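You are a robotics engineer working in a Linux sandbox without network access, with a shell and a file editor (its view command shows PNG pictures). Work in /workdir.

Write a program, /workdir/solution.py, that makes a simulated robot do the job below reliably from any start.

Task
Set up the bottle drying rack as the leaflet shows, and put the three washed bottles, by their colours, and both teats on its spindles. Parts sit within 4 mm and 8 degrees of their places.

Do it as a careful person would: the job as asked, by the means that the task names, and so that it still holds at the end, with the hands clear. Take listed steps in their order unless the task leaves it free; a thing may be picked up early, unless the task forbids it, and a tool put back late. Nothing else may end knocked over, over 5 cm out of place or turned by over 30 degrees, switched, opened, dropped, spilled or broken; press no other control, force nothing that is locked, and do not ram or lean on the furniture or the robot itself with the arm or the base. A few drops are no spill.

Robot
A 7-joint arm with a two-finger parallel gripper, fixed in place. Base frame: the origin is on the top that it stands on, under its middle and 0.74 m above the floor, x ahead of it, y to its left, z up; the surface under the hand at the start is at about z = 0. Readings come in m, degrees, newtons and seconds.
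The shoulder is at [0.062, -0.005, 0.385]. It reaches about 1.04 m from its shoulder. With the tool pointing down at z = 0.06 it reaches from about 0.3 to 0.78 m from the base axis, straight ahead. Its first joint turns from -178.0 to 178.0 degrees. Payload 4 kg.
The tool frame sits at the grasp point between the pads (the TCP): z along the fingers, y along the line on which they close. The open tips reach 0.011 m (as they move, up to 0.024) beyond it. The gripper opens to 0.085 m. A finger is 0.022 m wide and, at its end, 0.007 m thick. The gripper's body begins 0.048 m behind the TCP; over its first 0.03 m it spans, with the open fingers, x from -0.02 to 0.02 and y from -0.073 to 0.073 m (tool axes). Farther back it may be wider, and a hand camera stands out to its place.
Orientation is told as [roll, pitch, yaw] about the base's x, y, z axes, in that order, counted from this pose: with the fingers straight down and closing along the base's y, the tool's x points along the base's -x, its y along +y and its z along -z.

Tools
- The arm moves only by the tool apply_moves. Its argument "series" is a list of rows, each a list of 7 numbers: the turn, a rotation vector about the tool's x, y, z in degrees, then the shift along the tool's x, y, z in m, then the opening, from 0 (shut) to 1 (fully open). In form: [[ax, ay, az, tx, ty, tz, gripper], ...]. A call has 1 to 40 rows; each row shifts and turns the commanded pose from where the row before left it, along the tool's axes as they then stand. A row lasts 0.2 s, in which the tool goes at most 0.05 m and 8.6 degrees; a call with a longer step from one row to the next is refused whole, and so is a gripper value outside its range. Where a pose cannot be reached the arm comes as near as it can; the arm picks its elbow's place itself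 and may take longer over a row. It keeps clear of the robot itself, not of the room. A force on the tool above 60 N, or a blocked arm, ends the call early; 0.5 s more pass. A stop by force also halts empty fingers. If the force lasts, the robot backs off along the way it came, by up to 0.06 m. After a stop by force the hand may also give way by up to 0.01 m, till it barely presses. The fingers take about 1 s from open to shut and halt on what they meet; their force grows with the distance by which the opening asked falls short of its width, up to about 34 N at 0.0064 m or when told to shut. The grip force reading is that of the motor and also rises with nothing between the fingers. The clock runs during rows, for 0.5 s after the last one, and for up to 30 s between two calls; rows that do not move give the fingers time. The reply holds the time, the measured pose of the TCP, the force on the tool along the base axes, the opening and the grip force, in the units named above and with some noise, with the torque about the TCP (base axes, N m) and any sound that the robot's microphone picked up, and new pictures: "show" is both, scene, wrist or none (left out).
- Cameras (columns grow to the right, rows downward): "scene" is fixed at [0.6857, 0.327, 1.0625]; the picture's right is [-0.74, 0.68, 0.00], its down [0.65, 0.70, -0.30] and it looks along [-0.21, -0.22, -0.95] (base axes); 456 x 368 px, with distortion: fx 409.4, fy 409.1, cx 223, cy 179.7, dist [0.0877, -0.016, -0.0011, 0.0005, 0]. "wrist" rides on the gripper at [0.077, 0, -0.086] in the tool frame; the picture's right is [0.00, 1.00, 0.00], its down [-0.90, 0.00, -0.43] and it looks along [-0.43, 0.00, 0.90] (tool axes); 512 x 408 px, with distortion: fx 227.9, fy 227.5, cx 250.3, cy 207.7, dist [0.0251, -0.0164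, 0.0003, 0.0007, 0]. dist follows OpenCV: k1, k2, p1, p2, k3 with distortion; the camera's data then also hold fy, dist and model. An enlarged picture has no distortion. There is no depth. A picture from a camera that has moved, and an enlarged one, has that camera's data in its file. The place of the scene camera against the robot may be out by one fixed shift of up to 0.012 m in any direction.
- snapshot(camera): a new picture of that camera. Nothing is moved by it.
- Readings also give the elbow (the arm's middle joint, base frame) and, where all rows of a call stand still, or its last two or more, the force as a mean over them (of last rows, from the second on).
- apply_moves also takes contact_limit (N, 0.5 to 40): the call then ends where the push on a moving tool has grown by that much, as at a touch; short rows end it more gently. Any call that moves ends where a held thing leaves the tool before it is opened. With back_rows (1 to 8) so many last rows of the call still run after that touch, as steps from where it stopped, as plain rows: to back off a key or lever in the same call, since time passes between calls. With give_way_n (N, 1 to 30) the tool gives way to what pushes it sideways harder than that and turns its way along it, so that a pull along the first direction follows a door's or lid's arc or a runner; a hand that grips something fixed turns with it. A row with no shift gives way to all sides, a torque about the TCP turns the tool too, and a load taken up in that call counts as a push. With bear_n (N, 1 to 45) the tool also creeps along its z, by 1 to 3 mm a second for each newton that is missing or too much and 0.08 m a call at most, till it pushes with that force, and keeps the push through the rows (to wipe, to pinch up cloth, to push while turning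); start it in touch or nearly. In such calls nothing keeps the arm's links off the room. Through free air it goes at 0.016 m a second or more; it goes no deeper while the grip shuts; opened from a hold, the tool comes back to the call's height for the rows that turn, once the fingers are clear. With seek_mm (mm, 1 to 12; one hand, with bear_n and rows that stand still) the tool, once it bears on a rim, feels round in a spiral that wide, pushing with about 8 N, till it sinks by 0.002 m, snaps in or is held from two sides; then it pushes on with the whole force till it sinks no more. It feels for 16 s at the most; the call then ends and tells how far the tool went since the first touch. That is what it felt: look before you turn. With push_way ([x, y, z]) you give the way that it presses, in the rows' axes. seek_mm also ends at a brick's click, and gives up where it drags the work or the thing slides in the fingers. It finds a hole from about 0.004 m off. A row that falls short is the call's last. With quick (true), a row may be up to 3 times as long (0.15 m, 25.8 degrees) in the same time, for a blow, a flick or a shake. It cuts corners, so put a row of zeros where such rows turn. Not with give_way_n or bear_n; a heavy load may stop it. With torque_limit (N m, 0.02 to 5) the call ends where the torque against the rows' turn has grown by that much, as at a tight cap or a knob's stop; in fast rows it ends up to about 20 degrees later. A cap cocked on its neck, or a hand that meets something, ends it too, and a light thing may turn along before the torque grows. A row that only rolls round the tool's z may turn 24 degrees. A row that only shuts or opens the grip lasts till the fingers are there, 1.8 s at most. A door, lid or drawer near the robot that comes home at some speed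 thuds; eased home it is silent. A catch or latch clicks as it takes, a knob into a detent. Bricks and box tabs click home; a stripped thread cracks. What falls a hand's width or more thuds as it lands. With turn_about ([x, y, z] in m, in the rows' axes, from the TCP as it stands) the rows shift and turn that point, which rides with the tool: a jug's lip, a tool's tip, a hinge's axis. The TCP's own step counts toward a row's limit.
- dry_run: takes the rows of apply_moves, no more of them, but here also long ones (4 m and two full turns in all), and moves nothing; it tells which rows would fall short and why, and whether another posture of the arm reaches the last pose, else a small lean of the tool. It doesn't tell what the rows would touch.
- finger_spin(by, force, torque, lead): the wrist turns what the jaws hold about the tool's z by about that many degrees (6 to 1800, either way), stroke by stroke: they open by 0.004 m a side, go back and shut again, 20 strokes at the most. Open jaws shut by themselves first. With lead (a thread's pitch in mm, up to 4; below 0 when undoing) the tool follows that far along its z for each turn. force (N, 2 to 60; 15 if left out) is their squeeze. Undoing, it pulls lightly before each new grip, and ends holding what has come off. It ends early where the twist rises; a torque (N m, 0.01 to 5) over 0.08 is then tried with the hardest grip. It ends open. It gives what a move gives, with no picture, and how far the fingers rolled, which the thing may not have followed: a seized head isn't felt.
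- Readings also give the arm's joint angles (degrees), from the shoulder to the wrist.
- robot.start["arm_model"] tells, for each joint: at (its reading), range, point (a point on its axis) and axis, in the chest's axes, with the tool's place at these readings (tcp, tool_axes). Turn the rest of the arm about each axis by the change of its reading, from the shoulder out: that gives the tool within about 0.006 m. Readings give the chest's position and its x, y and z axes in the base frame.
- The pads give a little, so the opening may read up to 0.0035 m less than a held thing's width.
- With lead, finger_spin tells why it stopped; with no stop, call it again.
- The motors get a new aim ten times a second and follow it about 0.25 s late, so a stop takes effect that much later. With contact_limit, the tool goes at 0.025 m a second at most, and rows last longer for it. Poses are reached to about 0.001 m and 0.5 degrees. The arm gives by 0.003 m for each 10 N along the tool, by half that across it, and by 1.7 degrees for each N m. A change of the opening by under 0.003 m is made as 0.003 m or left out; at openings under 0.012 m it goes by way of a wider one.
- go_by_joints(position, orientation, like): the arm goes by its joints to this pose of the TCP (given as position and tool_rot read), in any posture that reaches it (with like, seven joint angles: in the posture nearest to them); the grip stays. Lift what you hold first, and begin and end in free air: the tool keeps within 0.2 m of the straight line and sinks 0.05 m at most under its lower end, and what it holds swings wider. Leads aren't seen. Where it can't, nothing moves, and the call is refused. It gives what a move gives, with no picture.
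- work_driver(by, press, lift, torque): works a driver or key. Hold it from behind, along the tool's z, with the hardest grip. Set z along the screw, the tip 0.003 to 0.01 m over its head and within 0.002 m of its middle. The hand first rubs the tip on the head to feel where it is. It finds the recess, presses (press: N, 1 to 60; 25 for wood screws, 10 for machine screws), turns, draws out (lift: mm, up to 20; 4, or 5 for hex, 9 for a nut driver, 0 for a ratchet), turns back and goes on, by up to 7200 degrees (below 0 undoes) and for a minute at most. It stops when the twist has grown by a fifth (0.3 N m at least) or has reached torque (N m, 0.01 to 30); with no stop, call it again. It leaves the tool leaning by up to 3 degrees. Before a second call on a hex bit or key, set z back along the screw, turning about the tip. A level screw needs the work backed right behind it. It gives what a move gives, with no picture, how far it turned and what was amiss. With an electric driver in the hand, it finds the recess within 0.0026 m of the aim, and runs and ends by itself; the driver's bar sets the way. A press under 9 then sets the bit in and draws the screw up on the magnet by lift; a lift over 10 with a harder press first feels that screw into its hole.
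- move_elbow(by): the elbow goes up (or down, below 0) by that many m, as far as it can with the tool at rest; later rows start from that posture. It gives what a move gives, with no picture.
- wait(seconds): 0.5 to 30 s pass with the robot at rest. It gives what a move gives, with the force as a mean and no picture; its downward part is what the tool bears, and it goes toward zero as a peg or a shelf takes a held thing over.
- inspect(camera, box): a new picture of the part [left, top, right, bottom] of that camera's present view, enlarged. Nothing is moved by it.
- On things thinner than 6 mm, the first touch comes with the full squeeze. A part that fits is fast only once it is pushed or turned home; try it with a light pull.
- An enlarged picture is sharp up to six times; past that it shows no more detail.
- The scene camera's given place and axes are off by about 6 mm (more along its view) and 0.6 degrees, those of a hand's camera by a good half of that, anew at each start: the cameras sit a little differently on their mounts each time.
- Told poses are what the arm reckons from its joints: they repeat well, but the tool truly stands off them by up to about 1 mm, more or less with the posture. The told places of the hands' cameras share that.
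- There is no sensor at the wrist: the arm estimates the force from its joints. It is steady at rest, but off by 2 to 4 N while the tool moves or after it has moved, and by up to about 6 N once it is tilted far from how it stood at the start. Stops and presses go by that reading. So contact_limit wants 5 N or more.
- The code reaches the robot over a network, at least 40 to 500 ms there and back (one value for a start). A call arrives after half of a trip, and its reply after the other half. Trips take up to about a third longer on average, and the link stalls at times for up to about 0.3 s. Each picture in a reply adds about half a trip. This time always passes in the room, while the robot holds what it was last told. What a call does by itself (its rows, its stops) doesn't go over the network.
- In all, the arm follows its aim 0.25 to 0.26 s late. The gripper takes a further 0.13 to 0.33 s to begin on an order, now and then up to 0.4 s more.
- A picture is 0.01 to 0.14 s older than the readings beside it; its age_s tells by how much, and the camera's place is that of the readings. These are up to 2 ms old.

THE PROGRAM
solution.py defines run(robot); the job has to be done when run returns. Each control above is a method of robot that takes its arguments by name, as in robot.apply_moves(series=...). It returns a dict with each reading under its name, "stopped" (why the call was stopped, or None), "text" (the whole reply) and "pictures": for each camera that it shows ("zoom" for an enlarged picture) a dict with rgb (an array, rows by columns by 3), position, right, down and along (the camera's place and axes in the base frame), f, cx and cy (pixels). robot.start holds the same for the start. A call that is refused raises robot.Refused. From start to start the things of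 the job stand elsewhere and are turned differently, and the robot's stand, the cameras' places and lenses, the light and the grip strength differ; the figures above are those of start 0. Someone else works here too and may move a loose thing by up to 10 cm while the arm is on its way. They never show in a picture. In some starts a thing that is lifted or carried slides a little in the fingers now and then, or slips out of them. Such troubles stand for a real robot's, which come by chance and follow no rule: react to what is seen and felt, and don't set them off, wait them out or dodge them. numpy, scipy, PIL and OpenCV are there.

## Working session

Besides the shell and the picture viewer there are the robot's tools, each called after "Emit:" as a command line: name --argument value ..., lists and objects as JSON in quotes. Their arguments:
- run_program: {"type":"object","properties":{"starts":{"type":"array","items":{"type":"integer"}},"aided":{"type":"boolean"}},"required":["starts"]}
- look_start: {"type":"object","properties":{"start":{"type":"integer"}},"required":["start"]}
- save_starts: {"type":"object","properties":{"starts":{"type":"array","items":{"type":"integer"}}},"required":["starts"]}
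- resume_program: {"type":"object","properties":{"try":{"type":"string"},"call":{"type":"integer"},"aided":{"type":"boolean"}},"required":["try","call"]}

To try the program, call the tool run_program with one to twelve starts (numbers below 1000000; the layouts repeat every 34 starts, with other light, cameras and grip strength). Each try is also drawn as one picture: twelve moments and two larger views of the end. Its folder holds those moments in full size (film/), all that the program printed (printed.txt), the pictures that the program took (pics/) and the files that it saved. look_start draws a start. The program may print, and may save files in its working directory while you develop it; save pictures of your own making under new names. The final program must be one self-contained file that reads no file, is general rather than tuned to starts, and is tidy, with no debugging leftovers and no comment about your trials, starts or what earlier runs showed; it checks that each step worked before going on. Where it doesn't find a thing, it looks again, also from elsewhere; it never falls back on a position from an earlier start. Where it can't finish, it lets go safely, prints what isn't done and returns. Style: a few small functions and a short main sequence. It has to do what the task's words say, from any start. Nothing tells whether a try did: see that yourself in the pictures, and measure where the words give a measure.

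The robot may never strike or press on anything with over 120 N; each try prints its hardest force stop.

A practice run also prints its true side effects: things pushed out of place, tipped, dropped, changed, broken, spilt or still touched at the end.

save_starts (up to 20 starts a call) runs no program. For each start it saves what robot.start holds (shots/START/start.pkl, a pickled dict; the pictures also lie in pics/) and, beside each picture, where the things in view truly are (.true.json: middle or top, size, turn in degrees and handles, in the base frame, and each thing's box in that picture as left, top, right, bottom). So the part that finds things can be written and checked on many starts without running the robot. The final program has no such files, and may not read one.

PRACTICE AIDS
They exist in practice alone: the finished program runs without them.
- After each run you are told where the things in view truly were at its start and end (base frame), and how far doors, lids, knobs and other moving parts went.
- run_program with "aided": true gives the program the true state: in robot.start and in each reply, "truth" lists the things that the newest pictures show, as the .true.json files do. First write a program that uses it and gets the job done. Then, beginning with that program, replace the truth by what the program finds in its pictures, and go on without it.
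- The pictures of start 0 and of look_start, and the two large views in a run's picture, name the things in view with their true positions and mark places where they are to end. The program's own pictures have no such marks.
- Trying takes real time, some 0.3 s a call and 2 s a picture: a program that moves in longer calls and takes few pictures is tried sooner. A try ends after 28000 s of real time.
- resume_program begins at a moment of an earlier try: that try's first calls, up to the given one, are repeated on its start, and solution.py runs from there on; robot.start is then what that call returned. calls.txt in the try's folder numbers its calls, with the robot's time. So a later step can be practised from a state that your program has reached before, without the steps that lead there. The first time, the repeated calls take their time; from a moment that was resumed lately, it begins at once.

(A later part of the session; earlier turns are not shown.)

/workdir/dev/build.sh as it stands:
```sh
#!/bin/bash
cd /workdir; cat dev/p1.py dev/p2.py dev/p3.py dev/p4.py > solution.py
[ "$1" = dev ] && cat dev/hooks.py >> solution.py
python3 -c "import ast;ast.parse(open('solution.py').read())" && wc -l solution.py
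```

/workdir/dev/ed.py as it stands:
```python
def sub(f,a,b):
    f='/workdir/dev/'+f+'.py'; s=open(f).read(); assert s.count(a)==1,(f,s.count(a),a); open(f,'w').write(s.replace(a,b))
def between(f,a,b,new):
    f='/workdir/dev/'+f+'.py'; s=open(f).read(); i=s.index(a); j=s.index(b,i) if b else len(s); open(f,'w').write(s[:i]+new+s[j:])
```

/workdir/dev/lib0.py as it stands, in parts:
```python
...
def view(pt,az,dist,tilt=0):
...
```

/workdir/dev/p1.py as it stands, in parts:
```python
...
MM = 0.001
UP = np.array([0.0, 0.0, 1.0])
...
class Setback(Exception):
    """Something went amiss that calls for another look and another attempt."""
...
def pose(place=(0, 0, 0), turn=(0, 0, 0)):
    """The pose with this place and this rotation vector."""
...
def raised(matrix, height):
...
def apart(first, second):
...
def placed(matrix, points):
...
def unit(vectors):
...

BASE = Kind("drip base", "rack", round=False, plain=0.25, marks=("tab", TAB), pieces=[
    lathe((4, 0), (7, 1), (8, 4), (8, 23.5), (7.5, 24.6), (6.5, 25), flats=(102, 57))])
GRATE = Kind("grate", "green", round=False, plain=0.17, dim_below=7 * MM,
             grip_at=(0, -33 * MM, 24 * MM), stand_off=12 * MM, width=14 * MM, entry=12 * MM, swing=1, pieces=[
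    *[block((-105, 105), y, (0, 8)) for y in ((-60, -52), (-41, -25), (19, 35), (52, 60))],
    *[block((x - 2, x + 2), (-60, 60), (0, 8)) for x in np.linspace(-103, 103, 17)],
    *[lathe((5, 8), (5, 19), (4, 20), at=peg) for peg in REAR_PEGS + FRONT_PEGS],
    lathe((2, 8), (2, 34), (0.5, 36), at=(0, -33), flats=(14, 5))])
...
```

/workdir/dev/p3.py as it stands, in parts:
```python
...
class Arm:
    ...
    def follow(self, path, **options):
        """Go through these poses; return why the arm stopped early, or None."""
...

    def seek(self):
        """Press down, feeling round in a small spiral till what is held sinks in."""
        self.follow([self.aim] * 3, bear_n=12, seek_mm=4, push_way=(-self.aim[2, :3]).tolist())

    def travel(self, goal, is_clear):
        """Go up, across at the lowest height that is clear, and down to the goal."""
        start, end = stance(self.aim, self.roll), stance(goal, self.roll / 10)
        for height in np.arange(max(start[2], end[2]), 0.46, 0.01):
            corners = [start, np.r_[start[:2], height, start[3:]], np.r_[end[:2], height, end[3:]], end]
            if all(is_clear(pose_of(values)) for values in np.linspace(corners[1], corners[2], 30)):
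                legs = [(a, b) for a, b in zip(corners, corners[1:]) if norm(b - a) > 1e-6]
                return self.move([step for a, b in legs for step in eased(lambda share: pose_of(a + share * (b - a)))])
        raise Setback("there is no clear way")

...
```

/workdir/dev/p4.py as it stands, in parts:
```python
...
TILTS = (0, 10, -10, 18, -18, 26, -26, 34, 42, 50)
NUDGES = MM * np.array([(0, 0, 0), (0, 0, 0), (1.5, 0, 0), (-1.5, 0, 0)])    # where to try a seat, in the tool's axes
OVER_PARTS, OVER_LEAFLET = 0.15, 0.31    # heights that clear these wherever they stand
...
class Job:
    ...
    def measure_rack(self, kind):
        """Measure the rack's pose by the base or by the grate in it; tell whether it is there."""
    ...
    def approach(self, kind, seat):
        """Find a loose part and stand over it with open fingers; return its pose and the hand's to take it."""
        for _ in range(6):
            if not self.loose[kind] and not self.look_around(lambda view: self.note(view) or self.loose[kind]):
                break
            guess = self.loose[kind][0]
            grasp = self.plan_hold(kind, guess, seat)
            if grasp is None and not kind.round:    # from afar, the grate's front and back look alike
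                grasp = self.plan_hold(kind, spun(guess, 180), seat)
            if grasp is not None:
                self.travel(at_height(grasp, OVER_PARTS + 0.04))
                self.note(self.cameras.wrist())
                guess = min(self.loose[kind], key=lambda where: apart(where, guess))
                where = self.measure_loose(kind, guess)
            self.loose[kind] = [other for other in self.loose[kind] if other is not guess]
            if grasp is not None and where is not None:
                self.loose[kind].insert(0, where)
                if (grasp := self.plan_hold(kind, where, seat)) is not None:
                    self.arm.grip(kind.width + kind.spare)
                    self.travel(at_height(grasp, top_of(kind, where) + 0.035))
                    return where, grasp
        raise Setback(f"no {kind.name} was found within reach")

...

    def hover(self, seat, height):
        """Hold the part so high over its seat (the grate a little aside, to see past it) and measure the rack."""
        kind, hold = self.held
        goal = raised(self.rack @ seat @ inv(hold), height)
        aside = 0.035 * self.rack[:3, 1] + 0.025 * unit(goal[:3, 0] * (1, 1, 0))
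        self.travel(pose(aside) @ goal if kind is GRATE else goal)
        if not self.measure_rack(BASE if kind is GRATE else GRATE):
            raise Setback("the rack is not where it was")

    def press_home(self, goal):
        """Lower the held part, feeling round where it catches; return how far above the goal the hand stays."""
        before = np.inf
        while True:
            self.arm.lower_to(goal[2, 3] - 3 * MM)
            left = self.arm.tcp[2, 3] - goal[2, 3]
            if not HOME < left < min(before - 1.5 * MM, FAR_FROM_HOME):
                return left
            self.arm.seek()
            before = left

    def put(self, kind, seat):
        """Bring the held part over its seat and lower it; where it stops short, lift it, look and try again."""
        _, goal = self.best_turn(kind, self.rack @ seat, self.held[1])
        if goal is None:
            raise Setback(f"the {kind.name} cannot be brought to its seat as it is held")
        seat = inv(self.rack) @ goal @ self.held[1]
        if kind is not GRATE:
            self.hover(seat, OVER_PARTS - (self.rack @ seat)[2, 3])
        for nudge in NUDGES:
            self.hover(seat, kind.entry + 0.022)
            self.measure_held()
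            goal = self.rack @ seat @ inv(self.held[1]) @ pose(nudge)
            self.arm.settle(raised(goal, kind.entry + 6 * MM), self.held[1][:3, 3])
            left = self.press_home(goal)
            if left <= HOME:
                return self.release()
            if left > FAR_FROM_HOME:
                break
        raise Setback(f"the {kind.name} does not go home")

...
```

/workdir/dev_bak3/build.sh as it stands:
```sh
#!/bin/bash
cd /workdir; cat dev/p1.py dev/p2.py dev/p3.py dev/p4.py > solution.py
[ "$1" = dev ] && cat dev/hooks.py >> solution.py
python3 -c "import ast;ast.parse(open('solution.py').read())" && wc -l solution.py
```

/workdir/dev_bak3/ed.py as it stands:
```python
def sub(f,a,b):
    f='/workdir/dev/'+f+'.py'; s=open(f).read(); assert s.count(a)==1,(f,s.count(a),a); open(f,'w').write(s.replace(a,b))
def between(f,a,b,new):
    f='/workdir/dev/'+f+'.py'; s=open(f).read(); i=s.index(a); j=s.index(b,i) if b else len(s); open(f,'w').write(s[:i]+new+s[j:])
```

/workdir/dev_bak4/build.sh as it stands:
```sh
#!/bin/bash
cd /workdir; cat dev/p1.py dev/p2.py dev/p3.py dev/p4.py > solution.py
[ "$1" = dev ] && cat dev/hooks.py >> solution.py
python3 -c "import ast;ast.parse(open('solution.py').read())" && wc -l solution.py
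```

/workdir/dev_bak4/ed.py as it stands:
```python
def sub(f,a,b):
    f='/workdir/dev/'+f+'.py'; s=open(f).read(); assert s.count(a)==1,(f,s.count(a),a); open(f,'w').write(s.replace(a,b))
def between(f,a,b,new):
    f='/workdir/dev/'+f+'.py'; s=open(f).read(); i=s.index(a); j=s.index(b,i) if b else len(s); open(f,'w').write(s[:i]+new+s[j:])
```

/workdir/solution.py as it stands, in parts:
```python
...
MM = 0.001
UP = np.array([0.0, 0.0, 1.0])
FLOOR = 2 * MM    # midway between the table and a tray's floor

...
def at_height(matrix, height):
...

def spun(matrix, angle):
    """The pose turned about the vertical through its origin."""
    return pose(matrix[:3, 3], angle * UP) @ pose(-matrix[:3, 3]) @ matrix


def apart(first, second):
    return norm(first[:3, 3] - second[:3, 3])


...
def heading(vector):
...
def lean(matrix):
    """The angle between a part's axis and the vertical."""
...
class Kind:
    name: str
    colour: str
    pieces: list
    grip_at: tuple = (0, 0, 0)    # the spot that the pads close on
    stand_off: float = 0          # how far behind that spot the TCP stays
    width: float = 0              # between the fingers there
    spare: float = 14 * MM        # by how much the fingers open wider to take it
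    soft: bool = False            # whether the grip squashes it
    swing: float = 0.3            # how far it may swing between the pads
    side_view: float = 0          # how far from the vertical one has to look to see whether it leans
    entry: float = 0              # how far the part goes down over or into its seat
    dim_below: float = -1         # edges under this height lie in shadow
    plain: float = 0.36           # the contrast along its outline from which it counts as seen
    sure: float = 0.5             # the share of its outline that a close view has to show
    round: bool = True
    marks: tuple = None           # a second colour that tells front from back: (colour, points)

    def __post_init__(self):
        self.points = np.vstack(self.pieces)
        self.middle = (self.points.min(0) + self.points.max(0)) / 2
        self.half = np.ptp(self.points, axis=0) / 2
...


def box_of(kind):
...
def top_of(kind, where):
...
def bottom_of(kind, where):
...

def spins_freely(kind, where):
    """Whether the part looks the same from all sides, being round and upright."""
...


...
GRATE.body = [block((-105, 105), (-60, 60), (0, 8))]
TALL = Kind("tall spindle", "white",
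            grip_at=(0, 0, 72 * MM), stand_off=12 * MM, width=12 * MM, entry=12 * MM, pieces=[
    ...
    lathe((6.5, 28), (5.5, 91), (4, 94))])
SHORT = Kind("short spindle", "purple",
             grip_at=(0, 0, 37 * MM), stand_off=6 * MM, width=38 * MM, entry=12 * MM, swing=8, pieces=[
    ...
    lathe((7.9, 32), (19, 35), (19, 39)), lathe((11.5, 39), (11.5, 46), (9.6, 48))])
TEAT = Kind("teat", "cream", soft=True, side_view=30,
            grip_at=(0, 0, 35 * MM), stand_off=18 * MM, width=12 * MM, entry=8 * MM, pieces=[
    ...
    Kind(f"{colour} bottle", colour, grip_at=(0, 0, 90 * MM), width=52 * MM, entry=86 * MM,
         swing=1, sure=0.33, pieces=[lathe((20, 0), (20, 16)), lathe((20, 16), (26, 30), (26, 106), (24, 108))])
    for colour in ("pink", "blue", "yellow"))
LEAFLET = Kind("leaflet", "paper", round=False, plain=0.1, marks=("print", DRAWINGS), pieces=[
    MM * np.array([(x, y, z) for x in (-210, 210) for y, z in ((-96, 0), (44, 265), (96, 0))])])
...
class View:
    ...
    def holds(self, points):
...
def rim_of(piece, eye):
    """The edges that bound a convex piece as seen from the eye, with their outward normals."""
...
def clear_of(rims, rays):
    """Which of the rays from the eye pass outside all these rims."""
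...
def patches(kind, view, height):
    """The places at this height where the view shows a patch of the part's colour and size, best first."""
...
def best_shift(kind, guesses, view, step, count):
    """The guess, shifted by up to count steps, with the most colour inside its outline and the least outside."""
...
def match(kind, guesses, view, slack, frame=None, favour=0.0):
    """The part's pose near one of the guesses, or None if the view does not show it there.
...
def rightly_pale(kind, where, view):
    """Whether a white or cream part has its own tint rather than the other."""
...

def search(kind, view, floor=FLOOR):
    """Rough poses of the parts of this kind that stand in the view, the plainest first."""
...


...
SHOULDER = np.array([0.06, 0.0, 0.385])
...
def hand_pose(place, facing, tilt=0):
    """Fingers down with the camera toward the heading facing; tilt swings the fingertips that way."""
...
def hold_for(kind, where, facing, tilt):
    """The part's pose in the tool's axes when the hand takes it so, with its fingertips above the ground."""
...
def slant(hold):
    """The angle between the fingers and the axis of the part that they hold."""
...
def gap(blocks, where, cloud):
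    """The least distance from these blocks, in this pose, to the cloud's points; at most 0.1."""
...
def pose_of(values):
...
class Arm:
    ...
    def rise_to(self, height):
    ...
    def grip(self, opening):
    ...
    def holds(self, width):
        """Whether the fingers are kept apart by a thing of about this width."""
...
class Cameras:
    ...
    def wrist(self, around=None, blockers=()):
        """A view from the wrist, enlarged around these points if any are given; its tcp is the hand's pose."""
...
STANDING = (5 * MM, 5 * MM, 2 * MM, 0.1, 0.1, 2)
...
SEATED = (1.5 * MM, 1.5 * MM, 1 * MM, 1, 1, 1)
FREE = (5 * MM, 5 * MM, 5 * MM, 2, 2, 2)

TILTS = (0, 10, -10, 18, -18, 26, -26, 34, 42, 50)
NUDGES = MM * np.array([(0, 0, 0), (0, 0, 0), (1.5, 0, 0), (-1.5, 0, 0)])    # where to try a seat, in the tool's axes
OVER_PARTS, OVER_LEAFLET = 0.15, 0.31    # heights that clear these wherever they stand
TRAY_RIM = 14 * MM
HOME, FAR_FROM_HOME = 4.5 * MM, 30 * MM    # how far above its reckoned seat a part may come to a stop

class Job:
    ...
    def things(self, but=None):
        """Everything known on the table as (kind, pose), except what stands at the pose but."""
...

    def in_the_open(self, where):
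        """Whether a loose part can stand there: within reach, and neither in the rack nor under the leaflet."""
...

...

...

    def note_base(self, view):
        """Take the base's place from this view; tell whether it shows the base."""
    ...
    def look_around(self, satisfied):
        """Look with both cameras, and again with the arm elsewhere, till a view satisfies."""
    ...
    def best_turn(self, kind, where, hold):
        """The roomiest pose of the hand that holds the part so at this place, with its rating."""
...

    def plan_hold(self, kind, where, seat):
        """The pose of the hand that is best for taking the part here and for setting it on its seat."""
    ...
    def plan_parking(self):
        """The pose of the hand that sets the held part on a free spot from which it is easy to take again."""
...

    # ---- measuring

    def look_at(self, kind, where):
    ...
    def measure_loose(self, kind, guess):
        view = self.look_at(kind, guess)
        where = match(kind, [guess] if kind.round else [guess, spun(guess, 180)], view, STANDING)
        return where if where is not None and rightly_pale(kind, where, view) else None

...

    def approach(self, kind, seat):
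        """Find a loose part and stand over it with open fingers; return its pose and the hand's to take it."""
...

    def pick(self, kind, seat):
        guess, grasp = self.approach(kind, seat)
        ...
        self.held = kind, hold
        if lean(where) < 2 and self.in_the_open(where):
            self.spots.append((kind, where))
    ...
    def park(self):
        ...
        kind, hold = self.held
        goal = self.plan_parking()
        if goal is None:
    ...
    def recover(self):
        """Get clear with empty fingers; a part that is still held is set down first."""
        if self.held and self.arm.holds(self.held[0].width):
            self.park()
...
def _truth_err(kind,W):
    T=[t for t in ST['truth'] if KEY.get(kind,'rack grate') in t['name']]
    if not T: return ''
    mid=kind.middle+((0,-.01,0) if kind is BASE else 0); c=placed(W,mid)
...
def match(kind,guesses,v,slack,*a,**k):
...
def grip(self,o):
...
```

```bash
cd /workdir; cat > /tmp/e6.py <<'E'
import sys; sys.path.insert(0,'/workdir/dev')
from ed import *
between('p3','    def seek','    def travel','''    def wriggle(self, point, twist):
        """Press a little deeper, lead this point of the tool round in a small spiral and twist to and fro about it."""
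        pivot, pressed, rows = placed(self.aim, point), raised(self.aim, -3.5 * MM), np.arange(37)
        radii = MM * np.interp(rows, (0, 4, 30, 36), (0, 1, 3.2, 0))
        shifts = [radius * pose(turn=30 * row * UP)[:3, 0] for row, radius in zip(rows, radii)]
        angles = twist * np.sin(np.radians(40 * rows))
        self.follow([pose(pivot + shift, angle * UP) @ pose(-pivot) @ pressed for shift, angle in zip(shifts, angles)])

''')
sub('p4','''feeling round where it catches; return how far above the goal the hand stays."""
        before = np.inf''','''wriggling it where it catches; return how far above the goal the hand stays."""
        (kind, hold), before = self.held, np.inf''')
sub('p4','self.arm.seek()','self.arm.wriggle(hold[:3, 3], 10 if kind.round else 0.5)')
sub('p4','(1.5, 0, 0), (-1.5, 0, 0)])','(-2, 0, 0), (2, 0, 0)])')
sub('p1','round=False, plain=0.25, marks','round=False, plain=0.25, sure=0.77, marks')
between('p4','    def hover(','    def press_home','''    def hover(self, seat, height, landmark):
        """Hold the part so high over its seat (the grate a little aside, to see past it) and measure the rack."""
        kind, hold = self.held
        goal = raised(self.rack @ seat @ inv(hold), height)
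        aside = 0.035 * self.rack[:3, 1] + 0.025 * unit(goal[:3, 0] * (1, 1, 0))
        self.travel(pose(aside) @ goal if kind is GRATE else goal)
        if not self.measure_rack(landmark):
            raise Setback("the rack is not where it was")

''')
sub('p4','self.hover(seat, OVER_PARTS - (self.rack @ seat)[2, 3])','self.hover(seat, OVER_PARTS - (self.rack @ seat)[2, 3], BASE)')
sub('p4','self.hover(seat, kind.entry + 0.022)','self.hover(seat, kind.entry + 0.022, BASE if kind is GRATE else GRATE)')
sub('p4','''            guess = self.loose[kind][0]
''','''            guess = max(self.loose[kind], key=lambda where: apart(where, self.rack @ seat) < 0.03)    # one in the way
''')
E
python3 /tmp/e6.py; bash dev/build.sh dev
```

```text
1173 solution.py
```

Emit:
run_program --starts '[3,14,18,19,20,21,22,23]' --aided true

```text
start 3: the program ran to its end; ended at 580 s after 337 calls; force stops 0; side effects: none; picture: runs/032_start3/film.png
truly, at the start (base frame, m): white drip base middle [0.448, -0.356, 0.013], turned -2.0 degrees; green rack grate middle [0.139, -0.36, 0.022], turned 90.0 degrees; tall white spindle middle [0.634, -0.436, 0.051], turned 0.0 degrees; tall white spindle middle [0.634, -0.36, 0.051], turned 0.0 degrees; tall white spindle middle [0.634, -0.284, 0.051], turned 0.0 degrees; short purple spindle middle [0.255, -0.446, 0.028], turned 0.0 degrees; short purple spindle middle [0.255, -0.392, 0.028], turned 0.0 degrees; washed pink bottle middle [0.839, -0.399, 0.054], turned -11.0 degrees; washed blue bottle middle [0.727, -0.284, 0.058], turned 0.0 degrees; washed yellow bottle middle [0.727, -0.436, 0.058], turned 0.0 degrees; washed silicone teat middle [0.255, -0.336, 0.025], turned 0.0 degrees; washed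 silicone teat middle [0.255, -0.276, 0.025], turned 0.0 degrees; bottle rack leaflet middle [0.542, -0.071, 0.133], turned -2.0 degrees; washed bottle tray middle [0.682, -0.36, 0.007], turned 0.0 degrees
truly, at the end (base frame, m): white drip base middle [0.45, -0.36, 0.013], turned -2.0 degrees; green rack grate middle [0.449, -0.351, 0.031], turned -2.0 degrees; tall white spindle middle [0.377, -0.322, 0.068], turned 2.0 degrees; tall white spindle middle [0.451, -0.325, 0.068], turned 57.0 degrees; tall white spindle middle [0.524, -0.328, 0.068], turned 57.0 degrees; short purple spindle middle [0.51, -0.387, 0.045], turned 5.0 degrees; washed pink bottle middle [0.377, -0.323, 0.083], turned 15.0 degrees; washed blue bottle middle [0.451, -0.326, 0.083], turned -3.0 degrees; washed yellow bottle middle [0.525, -0.329, 0.083], turned -2.0 degrees; washed silicone teat middle [0.387, -0.383, 0.081], turned -2.0 degrees; washed silicone teat middle [0.51, -0.387, 0.081], turned -30.0 degrees; washed bottle tray middle [0.682, -0.36, 0.007], turned 0.0 degrees; bottle rack leaflet middle [0.542, -0.071, 0.133], turned -2.0 degrees; grate tray middle [0.183, -0.36, 0.007], turned 0.0 degrees
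[265] Setback: the teat has been moved
[337] The rack is set up, with the bottles and teats on it.
[337] elbow minx 168 minz 459 side -79..181
[337] end t 578.8 done 11 jams tall12@47 tall11@91 pink6@174 teat6@300

start 14: the program ran to its end; ended at 485 s after 313 calls; force stops 0; side effects: none; picture: runs/032_start14/film.png
truly, at the start (base frame, m): white drip base middle [0.443, -0.229, 0.013], turned 7.0 degrees; green rack grate middle [0.139, -0.26, 0.022], turned 90.0 degrees; tall white spindle middle [0.634, -0.336, 0.051], turned 0.0 degrees; tall white spindle middle [0.634, -0.26, 0.051], turned 0.0 degrees; tall white spindle middle [0.634, -0.184, 0.051], turned 0.0 degrees; short purple spindle middle [0.255, -0.346, 0.028], turned 0.0 degrees; short purple spindle middle [0.255, -0.292, 0.028], turned 0.0 degrees; washed pink bottle middle [0.841, -0.202, 0.054], turned -93.0 degrees; washed blue bottle middle [0.727, -0.184, 0.058], turned 0.0 degrees; washed yellow bottle middle [0.804, -0.31, 0.054], turned 28.0 degrees; washed silicone teat middle [0.255, -0.236, 0.025], turned 0.0 degrees; washed silicone teat middle [0.255, -0.176, 0.025], turned 0.0 degrees; grate tray middle [0.183, -0.26, 0.007], turned 0.0 degrees
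truly, at the end (base frame, m): white drip base middle [0.443, -0.229, 0.013], turned 7.0 degrees; green rack grate middle [0.443, -0.22, 0.031], turned 7.0 degrees; tall white spindle middle [0.44, -0.193, 0.068], turned 7.0 degrees; tall white spindle middle [0.367, -0.202, 0.068], turned -24.0 degrees; tall white spindle middle [0.514, -0.184, 0.068], turned 68.0 degrees; short purple spindle middle [0.509, -0.245, 0.045], turned 7.0 degrees; washed pink bottle middle [0.369, -0.203, 0.083], turned -117.0 degrees; washed blue bottle middle [0.442, -0.194, 0.083], turned -9.0 degrees; washed yellow bottle middle [0.515, -0.185, 0.083], turned 35.0 degrees; washed silicone teat middle [0.386, -0.26, 0.081], turned -9.0 degrees; washed silicone teat middle [0.508, -0.245, 0.081], turned -7.0 degrees; bottle rack leaflet middle [0.435, 0.017, 0.133], turned -6.0 degrees; washed bottle tray middle [0.682, -0.26, 0.007], turned 0.0 degrees; grate tray middle [0.183, -0.26, 0.007], turned 0.0 degrees
[313] The rack is set up, with the bottles and teats on it.
[313] elbow minx 18 minz 503 side -241..33
[313] end t 484.6 done 11 jams

start 18: the program ran to its end; ended at 580 s after 303 calls; force stops 0; side effects: none; picture: runs/032_start18/film.png
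truly, at the start (base frame, m): white drip base middle [0.44, -0.26, 0.013], turned 0.0 degrees; green rack grate middle [0.139, -0.26, 0.022], turned 90.0 degrees; tall white spindle middle [0.634, -0.336, 0.051], turned 0.0 degrees; tall white spindle middle [0.634, -0.26, 0.051], turned 0.0 degrees; tall white spindle middle [0.634, -0.184, 0.051], turned 0.0 degrees; short purple spindle middle [0.255, -0.346, 0.028], turned 0.0 degrees; short purple spindle middle [0.255, -0.292, 0.028], turned 0.0 degrees; washed pink bottle middle [0.828, -0.224, 0.054], turned -104.0 degrees; washed blue bottle middle [0.727, -0.184, 0.058], turned 0.0 degrees; washed yellow bottle middle [0.727, -0.336, 0.058], turned 0.0 degrees; washed silicone teat middle [0.255, -0.236, 0.025], turned 0.0 degrees; washed silicone teat middle [0.255, -0.176, 0.025], turned 0.0 degrees; bottle rack leaflet middle [0.572, 0.089, 0.133], turned 0.0 degrees
truly, at the end (base frame, m): white drip base middle [0.44, -0.26, 0.013], turned 0.0 degrees; green rack grate middle [0.439, -0.25, 0.031], turned 0.0 degrees; tall white spindle middle [0.365, -0.222, 0.068], turned 60.0 degrees; tall white spindle middle [0.513, -0.223, 0.068], turned 60.0 degrees; tall white spindle middle [0.439, -0.223, 0.068], turned -120.0 degrees; short purple spindle middle [0.501, -0.283, 0.045], turned -11.0 degrees; washed pink bottle middle [0.363, -0.222, 0.083], turned -58.0 degrees; washed blue bottle middle [0.439, -0.224, 0.083], turned -30.0 degrees; washed yellow bottle middle [0.512, -0.224, 0.083], turned 15.0 degrees; washed silicone teat middle [0.376, -0.281, 0.081], turned -15.0 degrees; washed silicone teat middle [0.501, -0.283, 0.081], turned -18.0 degrees; washed bottle tray middle [0.682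, -0.26, 0.007], turned 0.0 degrees; grate tray middle [0.182, -0.26, 0.007], turned 0.0 degrees; bottle rack leaflet middle [0.572, 0.089, 0.133], turned 0.0 degrees
[303] The rack is set up, with the bottles and teats on it.
[303] elbow minx 118 minz 515 side -143..134
[303] end t 577.7 done 11 jams teat12@240 teat8@266

start 19: the program ran to its end; ended at 626 s after 308 calls; force stops 0; side effects: none; picture: runs/032_start19/film.png
truly, at the start (base frame, m): white drip base middle [0.435, -0.221, 0.013], turned -2.0 degrees; green rack grate middle [0.139, -0.26, 0.022], turned 90.0 degrees; tall white spindle middle [0.634, -0.336, 0.051], turned 0.0 degrees; tall white spindle middle [0.682, -0.265, 0.051], turned 83.0 degrees; tall white spindle middle [0.649, -0.176, 0.051], turned -43.0 degrees; short purple spindle middle [0.255, -0.346, 0.028], turned 0.0 degrees; short purple spindle middle [0.255, -0.292, 0.028], turned 0.0 degrees; washed pink bottle middle [0.849, -0.242, 0.054], turned -60.0 degrees; washed blue bottle middle [0.727, -0.184, 0.058], turned 0.0 degrees; washed yellow bottle middle [0.804, -0.341, 0.054], turned 43.0 degrees; washed silicone teat middle [0.255, -0.236, 0.025], turned 0.0 degrees; washed silicone teat middle [0.255, -0.176, 0.025], turned 0.0 degrees; bottle rack leaflet middle [0.364, 0.027, 0.133], turned -5.0 degrees; washed bottle tray middle [0.682, -0.26, 0.007], turned 0.0 degrees; grate tray middle [0.183, -0.26, 0.007], turned 0.0 degrees
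truly, at the end (base frame, m): white drip base middle [0.435, -0.221, 0.013], turned -2.0 degrees; green rack grate middle [0.434, -0.212, 0.031], turned -2.0 degrees; tall white spindle middle [0.36, -0.182, 0.068], turned 0.0 degrees; tall white spindle middle [0.434, -0.185, 0.068], turned 97.0 degrees; tall white spindle middle [0.508, -0.187, 0.068], turned 77.0 degrees; short purple spindle middle [0.494, -0.246, 0.045], turned -9.0 degrees; short purple spindle middle [0.371, -0.243, 0.045], turned -21.0 degrees; washed pink bottle middle [0.36, -0.183, 0.083], turned -110.0 degrees; washed blue bottle middle [0.433, -0.186, 0.083], turned -17.0 degrees; washed yellow bottle middle [0.508, -0.189, 0.083], turned 48.0 degrees; washed silicone teat middle [0.37, -0.243, 0.081], turned -31.0 degrees; washed silicone teat middle [0.494, -0.246, 0.081], turned 59.0 degrees; bottle rack leaflet middle [0.364, 0.027, 0.133], turned -5.0 degrees; washed bottle tray middle [0.682, -0.26, 0.007], turned 0.0 degrees; grate tray middle [0.182, -0.26, 0.007], turned 0.0 degrees
[308] The rack is set up, with the bottles and teats on it.
[308] elbow minx 158 minz 502 side -101..127
[308] end t 623.1 done 11 jams teat7@246

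start 20: the program ran to its end; ended at 445 s after 285 calls; force stops 0; side effects: none; picture: runs/032_start20/film.png
truly, at the start (base frame, m): white drip base middle [0.49, -0.075, 0.013], turned 131.0 degrees; green rack grate middle [0.722, -0.283, 0.022], turned -135.0 degrees; tall white spindle middle [0.426, 0.12, 0.051], turned 135.0 degrees; tall white spindle middle [0.357, 0.093, 0.051], turned 52.0 degrees; tall white spindle middle [0.318, 0.013, 0.051], turned 135.0 degrees; short purple spindle middle [0.701, -0.14, 0.028], turned 135.0 degrees; short purple spindle middle [0.663, -0.179, 0.028], turned 135.0 degrees; washed pink bottle middle [0.271, 0.254, 0.054], turned -54.0 degrees; washed blue bottle middle [0.252, 0.079, 0.058], turned 135.0 degrees; washed yellow bottle middle [0.36, 0.186, 0.058], turned 135.0 degrees; washed silicone teat middle [0.623, -0.218, 0.025], turned 135.0 degrees; washed silicone teat middle [0.581, -0.261, 0.025], turned 135.0 degrees; washed bottle tray middle [0.338, 0.101, 0.007], turned 135.0 degrees
truly, at the end (base frame, m): white drip base middle [0.49, -0.075, 0.013], turned 131.0 degrees; green rack grate middle [0.483, -0.083, 0.031], turned 131.0 degrees; tall white spindle middle [0.462, -0.101, 0.068], turned 162.0 degrees; tall white spindle middle [0.414, -0.046, 0.068], turned 77.0 degrees; tall white spindle middle [0.511, -0.157, 0.068], turned 116.0 degrees; short purple spindle middle [0.549, -0.108, 0.045], turned 112.0 degrees; short purple spindle middle [0.467, -0.015, 0.045], turned -154.0 degrees; washed pink bottle middle [0.51, -0.157, 0.083], turned -118.0 degrees; washed blue bottle middle [0.461, -0.1, 0.083], turned -139.0 degrees; washed yellow bottle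 middle [0.412, -0.046, 0.083], turned -154.0 degrees; washed silicone teat middle [0.549, -0.108, 0.081], turned -162.0 degrees; washed silicone teat middle [0.466, -0.015, 0.081], turned 177.0 degrees; bottle rack leaflet middle [0.325, -0.312, 0.133], turned 144.0 degrees; washed bottle tray middle [0.338, 0.101, 0.007], turned 135.0 degrees; grate tray middle [0.691, -0.253, 0.007], turned 135.0 degrees
[285] The rack is set up, with the bottles and teats on it.
[285] elbow minx 162 minz 483 side -23..244
[285] end t 444.6 done 11 jams teat7@220

start 21: the program ran to its end; ended at 486 s after 293 calls; force stops 0; side effects: none; picture: runs/032_start21/film.png
truly, at the start (base frame, m): white drip base middle [0.509, 0.0, 0.013], turned 135.0 degrees; green rack grate middle [0.722, -0.213, 0.022], turned -135.0 degrees; tall white spindle middle [0.426, 0.191, 0.051], turned 135.0 degrees; tall white spindle middle [0.372, 0.137, 0.051], turned 135.0 degrees; tall white spindle middle [0.318, 0.084, 0.051], turned 135.0 degrees; short purple spindle middle [0.701, -0.07, 0.028], turned 135.0 degrees; short purple spindle middle [0.663, -0.108, 0.028], turned 135.0 degrees; washed pink bottle middle [0.2, 0.257, 0.054], turned -35.0 degrees; washed blue bottle middle [0.252, 0.149, 0.058], turned 135.0 degrees; washed yellow bottle middle [0.32, 0.359, 0.054], turned -135.0 degrees; washed silicone teat middle [0.623, -0.148, 0.025], turned 135.0 degrees; washed silicone teat middle [0.581, -0.19, 0.025], turned 135.0 degrees; bottle rack leaflet middle [0.355, -0.211, 0.133], turned 139.0 degrees; grate tray middle [0.691, -0.181, 0.007], turned 135.0 degrees
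truly, at the end (base frame, m): white drip base middle [0.509, 0.0, 0.013], turned 135.0 degrees; green rack grate middle [0.502, -0.008, 0.031], turned 135.0 degrees; tall white spindle middle [0.483, -0.028, 0.068], turned 136.0 degrees; tall white spindle middle [0.431, 0.024, 0.068], turned 135.0 degrees; tall white spindle middle [0.535, -0.08, 0.068], turned 166.0 degrees; short purple spindle middle [0.482, 0.059, 0.045], turned -141.0 degrees; short purple spindle middle [0.57, -0.029, 0.045], turned -137.0 degrees; washed pink bottle middle [0.534, -0.081, 0.083], turned -65.0 degrees; washed blue bottle middle [0.483, -0.028, 0.083], turned -153.0 degrees; washed yellow bottle middle [0.43, 0.025, 0.083], turned -90.0 degrees; washed silicone teat middle [0.57, -0.03, 0.081], turned -170.0 degrees; washed silicone teat middle [0.482, 0.058, 0.081], turned 173.0 degrees; bottle rack leaflet middle [0.355, -0.211, 0.133], turned 139.0 degrees; washed bottle tray middle [0.338, 0.171, 0.007], turned 135.0 degrees; grate tray middle [0.691, -0.182, 0.007], turned 135.0 degrees
[293] The rack is set up, with the bottles and teats on it.
[293] elbow minx 214 minz 475 side -244..13
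[293] end t 485.0 done 11 jams teat7@223 teat8@256

start 22: the program ran to its end; ended at 498 s after 295 calls; force stops 0; side effects: none; picture: runs/032_start22/film.png
truly, at the start (base frame, m): white drip base middle [0.393, -0.25, 0.013], turned 6.0 degrees; green rack grate middle [0.089, -0.26, 0.022], turned 90.0 degrees; tall white spindle middle [0.584, -0.336, 0.051], turned 0.0 degrees; tall white spindle middle [0.653, -0.266, 0.051], turned -25.0 degrees; tall white spindle middle [0.637, -0.19, 0.051], turned -133.0 degrees; short purple spindle middle [0.205, -0.346, 0.028], turned 0.0 degrees; short purple spindle middle [0.205, -0.292, 0.028], turned 0.0 degrees; washed pink bottle middle [0.796, -0.277, 0.054], turned -170.0 degrees; washed blue bottle middle [0.796, -0.174, 0.054], turned -173.0 degrees; washed yellow bottle middle [0.677, -0.336, 0.058], turned 0.0 degrees; washed silicone teat middle [0.205, -0.236, 0.025], turned 0.0 degrees; washed silicone teat middle [0.205, -0.176, 0.025], turned 0.0 degrees; washed bottle tray middle [0.632, -0.26, 0.007], turned 0.0 degrees; grate tray middle [0.133, -0.26, 0.007], turned 0.0 degrees; bottle rack leaflet middle [0.376, 0.073, 0.133], turned 3.0 degrees
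truly, at the end (base frame, m): white drip base middle [0.393, -0.249, 0.013], turned 6.0 degrees; green rack grate middle [0.392, -0.238, 0.031], turned 6.0 degrees; tall white spindle middle [0.316, -0.218, 0.068], turned 36.0 degrees; tall white spindle middle [0.389, -0.211, 0.068], turned -124.0 degrees; tall white spindle middle [0.463, -0.203, 0.068], turned -141.0 degrees; short purple spindle middle [0.457, -0.264, 0.045], turned 21.0 degrees; short purple spindle middle [0.334, -0.277, 0.045], turned -53.0 degrees; washed pink bottle middle [0.316, -0.217, 0.083], turned -180.0 degrees; washed blue bottle middle [0.389, -0.209, 0.083], turned 174.0 degrees; washed yellow bottle middle [0.462, -0.202, 0.083], turned 7.0 degrees; washed silicone teat middle [0.334, -0.276, 0.081], turned -25.0 degrees; washed silicone teat middle [0.457, -0.263, 0.081], turned -6.0 degrees; washed bottle tray middle [0.632, -0.26, 0.007], turned 0.0 degrees; grate tray middle [0.133, -0.26, 0.007], turned 0.0 degrees; bottle rack leaflet middle [0.376, 0.073, 0.133], turned 3.0 degrees
[295] The rack is set up, with the bottles and teats on it.
[295] elbow minx 42 minz 495 side -197..63
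[295] end t 496.7 done 11 jams short10@115

start 23: the program ran to its end; ended at 548 s after 317 calls; force stops 0; side effects: none; picture: runs/032_start23/film.png
truly, at the start (base frame, m): white drip base middle [0.44, -0.233, 0.013], turned 10.0 degrees; green rack grate middle [0.139, -0.26, 0.022], turned 90.0 degrees; tall white spindle middle [0.634, -0.336, 0.051], turned 0.0 degrees; tall white spindle middle [0.702, -0.262, 0.051], turned -130.0 degrees; tall white spindle middle [0.642, -0.171, 0.051], turned 31.0 degrees; short purple spindle middle [0.255, -0.346, 0.028], turned 0.0 degrees; short purple spindle middle [0.255, -0.292, 0.028], turned 0.0 degrees; washed pink bottle middle [0.84, -0.186, 0.054], turned -56.0 degrees; washed blue bottle middle [0.727, -0.184, 0.058], turned 0.0 degrees; washed yellow bottle middle [0.727, -0.336, 0.058], turned 0.0 degrees; washed silicone teat middle [0.255, -0.236, 0.025], turned 0.0 degrees; washed silicone teat middle [0.255, -0.176, 0.025], turned 0.0 degrees; washed bottle tray middle [0.682, -0.26, 0.007], turned 0.0 degrees; bottle rack leaflet middle [0.403, 0.058, 0.133], turned -7.0 degrees; grate tray middle [0.183, -0.26, 0.007], turned 0.0 degrees
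truly, at the end (base frame, m): white drip base middle [0.442, -0.234, 0.013], turned 11.0 degrees; green rack grate middle [0.441, -0.225, 0.031], turned 11.0 degrees; tall white spindle middle [0.363, -0.213, 0.068], turned 53.0 degrees; tall white spindle middle [0.509, -0.185, 0.068], turned -150.0 degrees; tall white spindle middle [0.436, -0.199, 0.068], turned 100.0 degrees; short purple spindle middle [0.508, -0.246, 0.045], turned 16.0 degrees; short purple spindle middle [0.386, -0.269, 0.045], turned -15.0 degrees; washed pink bottle middle [0.365, -0.213, 0.083], turned 15.0 degrees; washed blue bottle middle [0.437, -0.2, 0.083], turned -19.0 degrees; washed yellow bottle middle [0.51, -0.186, 0.083], turned 10.0 degrees; washed silicone teat middle [0.386, -0.268, 0.081], turned -9.0 degrees; washed silicone teat middle [0.509, -0.247, 0.081], turned 10.0 degrees; bottle rack leaflet middle [0.403, 0.058, 0.133], turned -7.0 degrees; washed bottle tray middle [0.682, -0.26, 0.007], turned 0.0 degrees; grate tray middle [0.183, -0.26, 0.007], turned 0.0 degrees
[126] Setback: the short spindle has been moved
[317] The rack is set up, with the bottles and teats on it.
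[317] elbow minx 120 minz 510 side -139..130
[317] end t 546.5 done 11 jams short10@114 teat8@254 teat6@280
```

```bash
cd /workdir; grep -l "left the tool" runs/*/printed.txt runs/*/dev.txt 2>/dev/null | cut -d/ -f2 | sort -u | tr '\n' ' '; echo; grep -h "left the tool" runs/0[0-2]*/dev.txt | grep STOP | cut -c1-160 | head -20; echo; for f in runs/03[12]*/dev.txt; do echo $(echo $f | cut -d/ -f2) $(grep "\[slide" $f | sed 's/fit err.*//; s/\[slide//' | tr -s ' ' | tr '\n' ';' | cut -c1-300); done; cp -r dev dev_bak5
```

```text
013_start10 013_start13 023_start9 028_start10 028_start5 
t=370.7 STOP stopped in row 2: the held thing left the tool; the commanded pose is now the measured one [228.1 205.1  46.4]
t=333.2 STOP stopped in row 1: the held thing left the tool; the commanded pose is now the measured one [ 623.4 -219.    32.9]
t=498.3 STOP stopped in row 3: the held thing left the tool; the commanded pose is now the measured one [ 204.2 -287.2  117.8]
t=554.6 STOP stopped in row 1: the held thing left the tool; the commanded pose is now the measured one [228.3 202.6  57.1]
t=557.0 STOP stopped in row 9: the held thing left the tool; the commanded pose is now the measured one [251.4 250.  211.8]
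t=431.5 STOP stopped in row 5: the held thing left the tool; the commanded pose is now the measured one [ 255.1 -177.1  187.3]
t=459.5 STOP stopped in row 3: the held thing left the tool; the commanded pose is now the measured one [ 254.9 -173.3  126.5]
t=489.3 STOP stopped in row 3: the held thing left the tool; the commanded pose is now the measured one [ 255.1 -172.7  128.2]
t=540.9 STOP stopped in row 3: the held thing left the tool; the commanded pose is now the measured one [ 187.6 -217.5  119.6]

031_start0
031_start12
031_start14 tall spindle [-5.3 0.1 -4.1] tilt 28 ;
031_start15
031_start16
031_start27
031_start3 tall spindle [-9.4 -1.3 -5.1] tilt 27 ; tall spindle [-3.7 -1.3 -0.5] tilt 7 ; tall spindle [ 1. -1.7 -0.3] tilt 17 ;
031_start6
032_start14 blue bottle [-1.2 0.2 6.2] tilt 1 ;
032_start18 blue bottle [ 4.3 -1.1 -2.4] tilt 0 ; teat [ 0.3 -2. 5.4] tilt 0 ;
032_start19
032_start20
032_start21 short spindle [-0.1 -1.5 9.6] tilt 0 ;
032_start22 tall spindle [ 4.7 0.3 -3.9] tilt 0 ;
032_start23
032_start3
```

```bash
cd /workdir; cat > /tmp/e7.py <<'E'
import sys; sys.path.insert(0,'/workdir/dev')
from ed import *
between('p1','def spun(','def apart','''def spun(matrix, angle, about=(0, 0, 0)):
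    """The pose turned about the vertical through one of its points."""
    pivot = placed(matrix, about)
    return pose(pivot, angle * UP) @ pose(-pivot) @ matrix


''')
sub('p1',"UP = np.array([0.0, 0.0, 1.0])\n","UP, UPRIGHT = np.array([0.0, 0.0, 1.0]), np.eye(4)\n")
sub('p1',"    entry: float = 0 ","    rests: float = 0              # the lean at which it lies when it has fallen over\n    entry: float = 0 ")
sub('p1','TALL = Kind("tall spindle", "white",','TALL = Kind("tall spindle", "white", rests=102,')
sub('p1','SHORT = Kind("short spindle", "purple",','SHORT = Kind("short spindle", "purple", rests=87,')
sub('p1','"cream", soft=True,','"cream", rests=116, soft=True,')
sub('p1','swing=1, sure=0.33, pieces=[lathe','rests=90, swing=1, sure=0.33, pieces=[\n        lathe')
sub('p1','def spins_freely','''def fallen(kind):
    """The part's pose when it has fallen over, with its middle above the origin."""
    where = pose(turn=(0, kind.rests, 0)) @ pose(-kind.middle)
    return raised(where, -bottom_of(kind, where))


def astray(where):
    """Whether a loose part does not simply stand on the table or a tray."""
    return lean(where) > 8 or where[2, 3] > 12 * MM


def spins_freely''')
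between('p2','def search(',None,'''def search(kind, view, floor=FLOOR, rest=UPRIGHT):
    """Rough poses of the parts of this kind that the view shows resting so on this floor, the plainest first."""
    found, step = [], kind.size / 5
    headings, turns = ([0], [0]) if spins_freely(kind, rest) else (range(0, 360, 12), range(-20, 21, 10))
    for spot in patches(kind, view, floor + placed(rest, kind.points)[:, 2].mean())[:12]:
        guesses = [pose((*spot[:2], floor), angle * UP) @ rest for angle in headings]
        score, guess = best_shift(kind, guesses, view, step, 5)
        for finer in (2, 4, 8) if score > kind.plain / 3 else ():
            guesses = [spun(guess, angle / finer, kind.middle) for angle in turns]
            score, guess = best_shift(kind, guesses, view, step / finer, 2)
        if score > kind.plain and rightly_pale(kind, guess, view):
            found.append((score, guess))
    return distinct([guess for _, guess in sorted(found, key=lambda result: -result[0])], kind)


def overlap(kind, first, second):
    return norm(placed(first - second, kind.middle)[:2]) < 1.3 * kind.size


def distinct(poses, kind):
    """The poses without those that overlap an earlier one."""
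    kept = []
    for where in poses:
        if not any(overlap(kind, where, other) for other in kept):
            kept.append(where)
    return kept
''')
sub('p4',"FREE = (5 * MM, 5 * MM, 5 * MM, 2, 2, 2)\n","FREE = (5 * MM, 5 * MM, 5 * MM, 2, 2, 2)\nTUMBLED = (5 * MM, 5 * MM, 5 * MM, 6, 6, 6)\n")
sub('p4',"TRAY_RIM = 14 * MM\n","TRAY_RIM, GRATE_TOP = 14 * MM, 22 * MM\n")
between('p4','    def in_the_open','    def note_base','''    def on_table(self, point, view):
        """Whether a part seen there is within reach, and not just a drawing on the leaflet."""
        leaflet = [] if self.leaflet is None else [rim_of(placed(self.leaflet, LEAFLET.points), view.eye)]
        return 0.15 < norm((point - SHOULDER)[:2]) < 1.0 and clear_of(leaflet, [point - view.eye])[0]

    def in_rack(self, point):
        return self.rack is not None and (abs(placed(inv(self.rack), point)[:2]) < (0.125, 0.08)).all()

    def left(self, kind):
        """How many parts of this kind must be loose."""
        return sum(kind is other for other, _ in self.todo) - (self.held is not None and self.held[0] is kind)

    def note(self, view):
        """Bring the list of loose parts up to date with those that stand in this view."""
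        for kind, known in self.loose.items():
            seen = [where for where in (search(kind, view) if self.left(kind) else [])
                    if self.on_table(where[:3, 3], view) and not self.in_rack(where[:3, 3])]
            known = sorted(known, key=lambda where: view.holds(where[:3, 3]))
            self.loose[kind] = distinct([*filter(astray, known), *seen, *known], kind)[:self.left(kind)]

    def note_fallen(self, kind, view):
        """Note a part that this view shows fallen over or fallen onto the rack; tell whether it shows one."""
        known = [where for other, where in self.things() if other is kind]
        for floor, rest in ((FLOOR, fallen(kind)), (GRATE_TOP, fallen(kind)), (GRATE_TOP, UPRIGHT)):
            for where in search(kind, view, floor, rest):
                middle = placed(where, kind.middle)
                if (self.on_table(middle, view) and self.in_rack(middle) == (floor == GRATE_TOP)
                        and not any(overlap(kind, where, other) for other in known)
                        and match(kind, [where], view, TUMBLED) is not None):
                    self.loose[kind].insert(0, where)
                    return True
        return False

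''')
between('p4','    def plan_hold','    # ---- measuring','''    def best_spot(self, kind, hold):
        """The pose of the hand that stands the part, held so, where it is easy to take again, with its rating."""
        cloud, options = self.cloud(), [(-np.inf, None)]
        for other, spot in self.spots:
            if other.size > kind.size - 3 * MM and gap([box_of(kind)], spot, cloud) > 0:
                setting, goal = self.best_turn(kind, spot, hold)
                taking, _ = self.best_turn(kind, spot, hold_for(kind, spot, 0, 0))
                options.append((setting + max(taking, -0.05), goal))
        return max(options, key=lambda option: option[0])

    def plan_hold(self, kind, where, seat):
        """The pose of the hand that is best for taking the part here and for seating it or standing it up."""
        options = [(-np.inf, None)]
        for tilt, facing in product(TILTS, [0] if spins_freely(kind, where) else [0, 180]):
            hold = hold_for(kind, where, facing, tilt)
            taking, grasp = self.best_turn(kind, where, hold)
            if grasp is not None:
                setting, _ = self.best_spot(kind, hold) if lean(where) > 45 else self.best_turn(kind, self.rack @ seat, hold)
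                options.append((taking + setting - 4e-4 * slant(hold), grasp))
        return max(options, key=lambda option: option[0])[1]

''')
sub('p4','goal = self.plan_parking()','_, goal = self.best_spot(kind, hold)')
sub('p4','''        where = match(kind, [guess] if kind.round else [guess, spun(guess, 180)], view, STANDING)
''','''        guesses = [guess] if kind.round and lean(guess) < 45 else [guess, spun(guess, 180, kind.middle)]
        where = match(kind, guesses, view, TUMBLED if astray(guess) else STANDING)
''')
between('p4','    def approach(','    def pick(','''    def find(self, kind):
        """Look for the loose parts of this kind that are not known: for standing ones first, then for a fallen one."""
        def all_known():
            return len(self.loose[kind]) >= self.left(kind)

        if not all_known() and not self.look_around(lambda view: self.note(view) or all_known()):
            self.look_around(lambda view: self.note_fallen(kind, view))

    def approach(self, kind, seat):
        """Find a loose part and stand over it with open fingers; return its pose and the hand's to take it."""
        for _ in range(6):
            self.find(kind)
            if not self.loose[kind]:
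                break
            guess = max(self.loose[kind], key=lambda where: apart(where, self.rack @ seat) < 0.03)    # one in the way
            self.travel(self.plan_look(kind, guess, seat))
            self.note(wide := self.cameras.wrist())
            guess = min(self.loose[kind], key=lambda where: apart(where, guess))
            self.loose[kind] = [other for other in self.loose[kind] if other is not guess]
            if (where := self.measure_loose(kind, guess)) is None:
                self.note_fallen(kind, wide)
                continue
            self.loose[kind].insert(0, where)
            if (grasp := self.plan_hold(kind, where, seat)) is not None:
                self.arm.grip(kind.width + kind.spare)
                self.travel(at_height(grasp, max(top_of(kind, where) + 0.035, grasp[2, 3] + 0.02)))
                return where, grasp
        raise Setback(f"no {kind.name} was found within reach")

''')
sub('p4','''    # ---- measuring
''','''    def plan_look(self, kind, guess, seat):
        """A pose from which to measure a loose part: if possible, right over the one for taking it."""
        grasp = None if astray(guess) else self.plan_hold(kind, guess, seat)
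        if grasp is not None:
            return at_height(grasp, OVER_PARTS + 0.04)
        offset = placed(guess, kind.middle) - SHOULDER
        return pose_of([heading(offset), np.clip(norm(offset[:2]) - 0.05, 0.3, 0.62), OVER_PARTS + 0.04, 0, 0, -10])

    # ---- measuring
''')
sub('p4','if lean(where) < 2 and self.in_the_open(where):','if not astray(where):')
sub('p4','''        if self.held and self.arm.holds(self.held[0].width):''','''        self.arm.grip(self.arm.opening)
        if self.held and self.arm.holds(self.held[0].width):''')
sub('hooks',"    if not T: return ''","    if not T: return 'unseen'")
E
python3 /tmp/e7.py; bash dev/build.sh dev
cat > dev/x11.py <<'E'

# forced drops
_put=Job.put; DROP={}
def put(self,kind,seat):
    rng=np.random.default_rng(int(abs(self.arm.robot.start['position'][0])*1e4)+len(self.done))
    if kind in DROPS and kind not in DROP:
        DROP[kind]=1; self.arm.rise_to(self.arm.tcp[2,3]+.04); p=self.arm.aim
        free=[s for o,s in self.spots if o is GRATE][0]
        goal=pose((*(free[:2,3]+rng.uniform(-.02,.02,2)),p[2,3]-.02))@pose(-p[:3,3])@p
        if DROP_ON_RACK: goal[:2,3]=self.rack[:2,3]+rng.uniform(-.04,.04,2); goal[2,3]=max(goal[2,3],.17)
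        goal=hand_pose(goal[:3,3],heading(goal[:3,3]-SHOULDER)+rng.uniform(-90,90),0 if kind is GRATE else 38)
        self.travel(goal); o=self.arm.opening; self.arm.grip(.085); self.arm.rise_to(.2); self.arm.grip(o)
        raise Setback('forced drop of '+kind.name)
    return _put(self,kind,seat)
Job.put=put
E
cat dev/x11.py >> solution.py; echo "DROPS=(TALL,BLUE); DROP_ON_RACK=False" >> solution.py
```

```text
1221 solution.py
```

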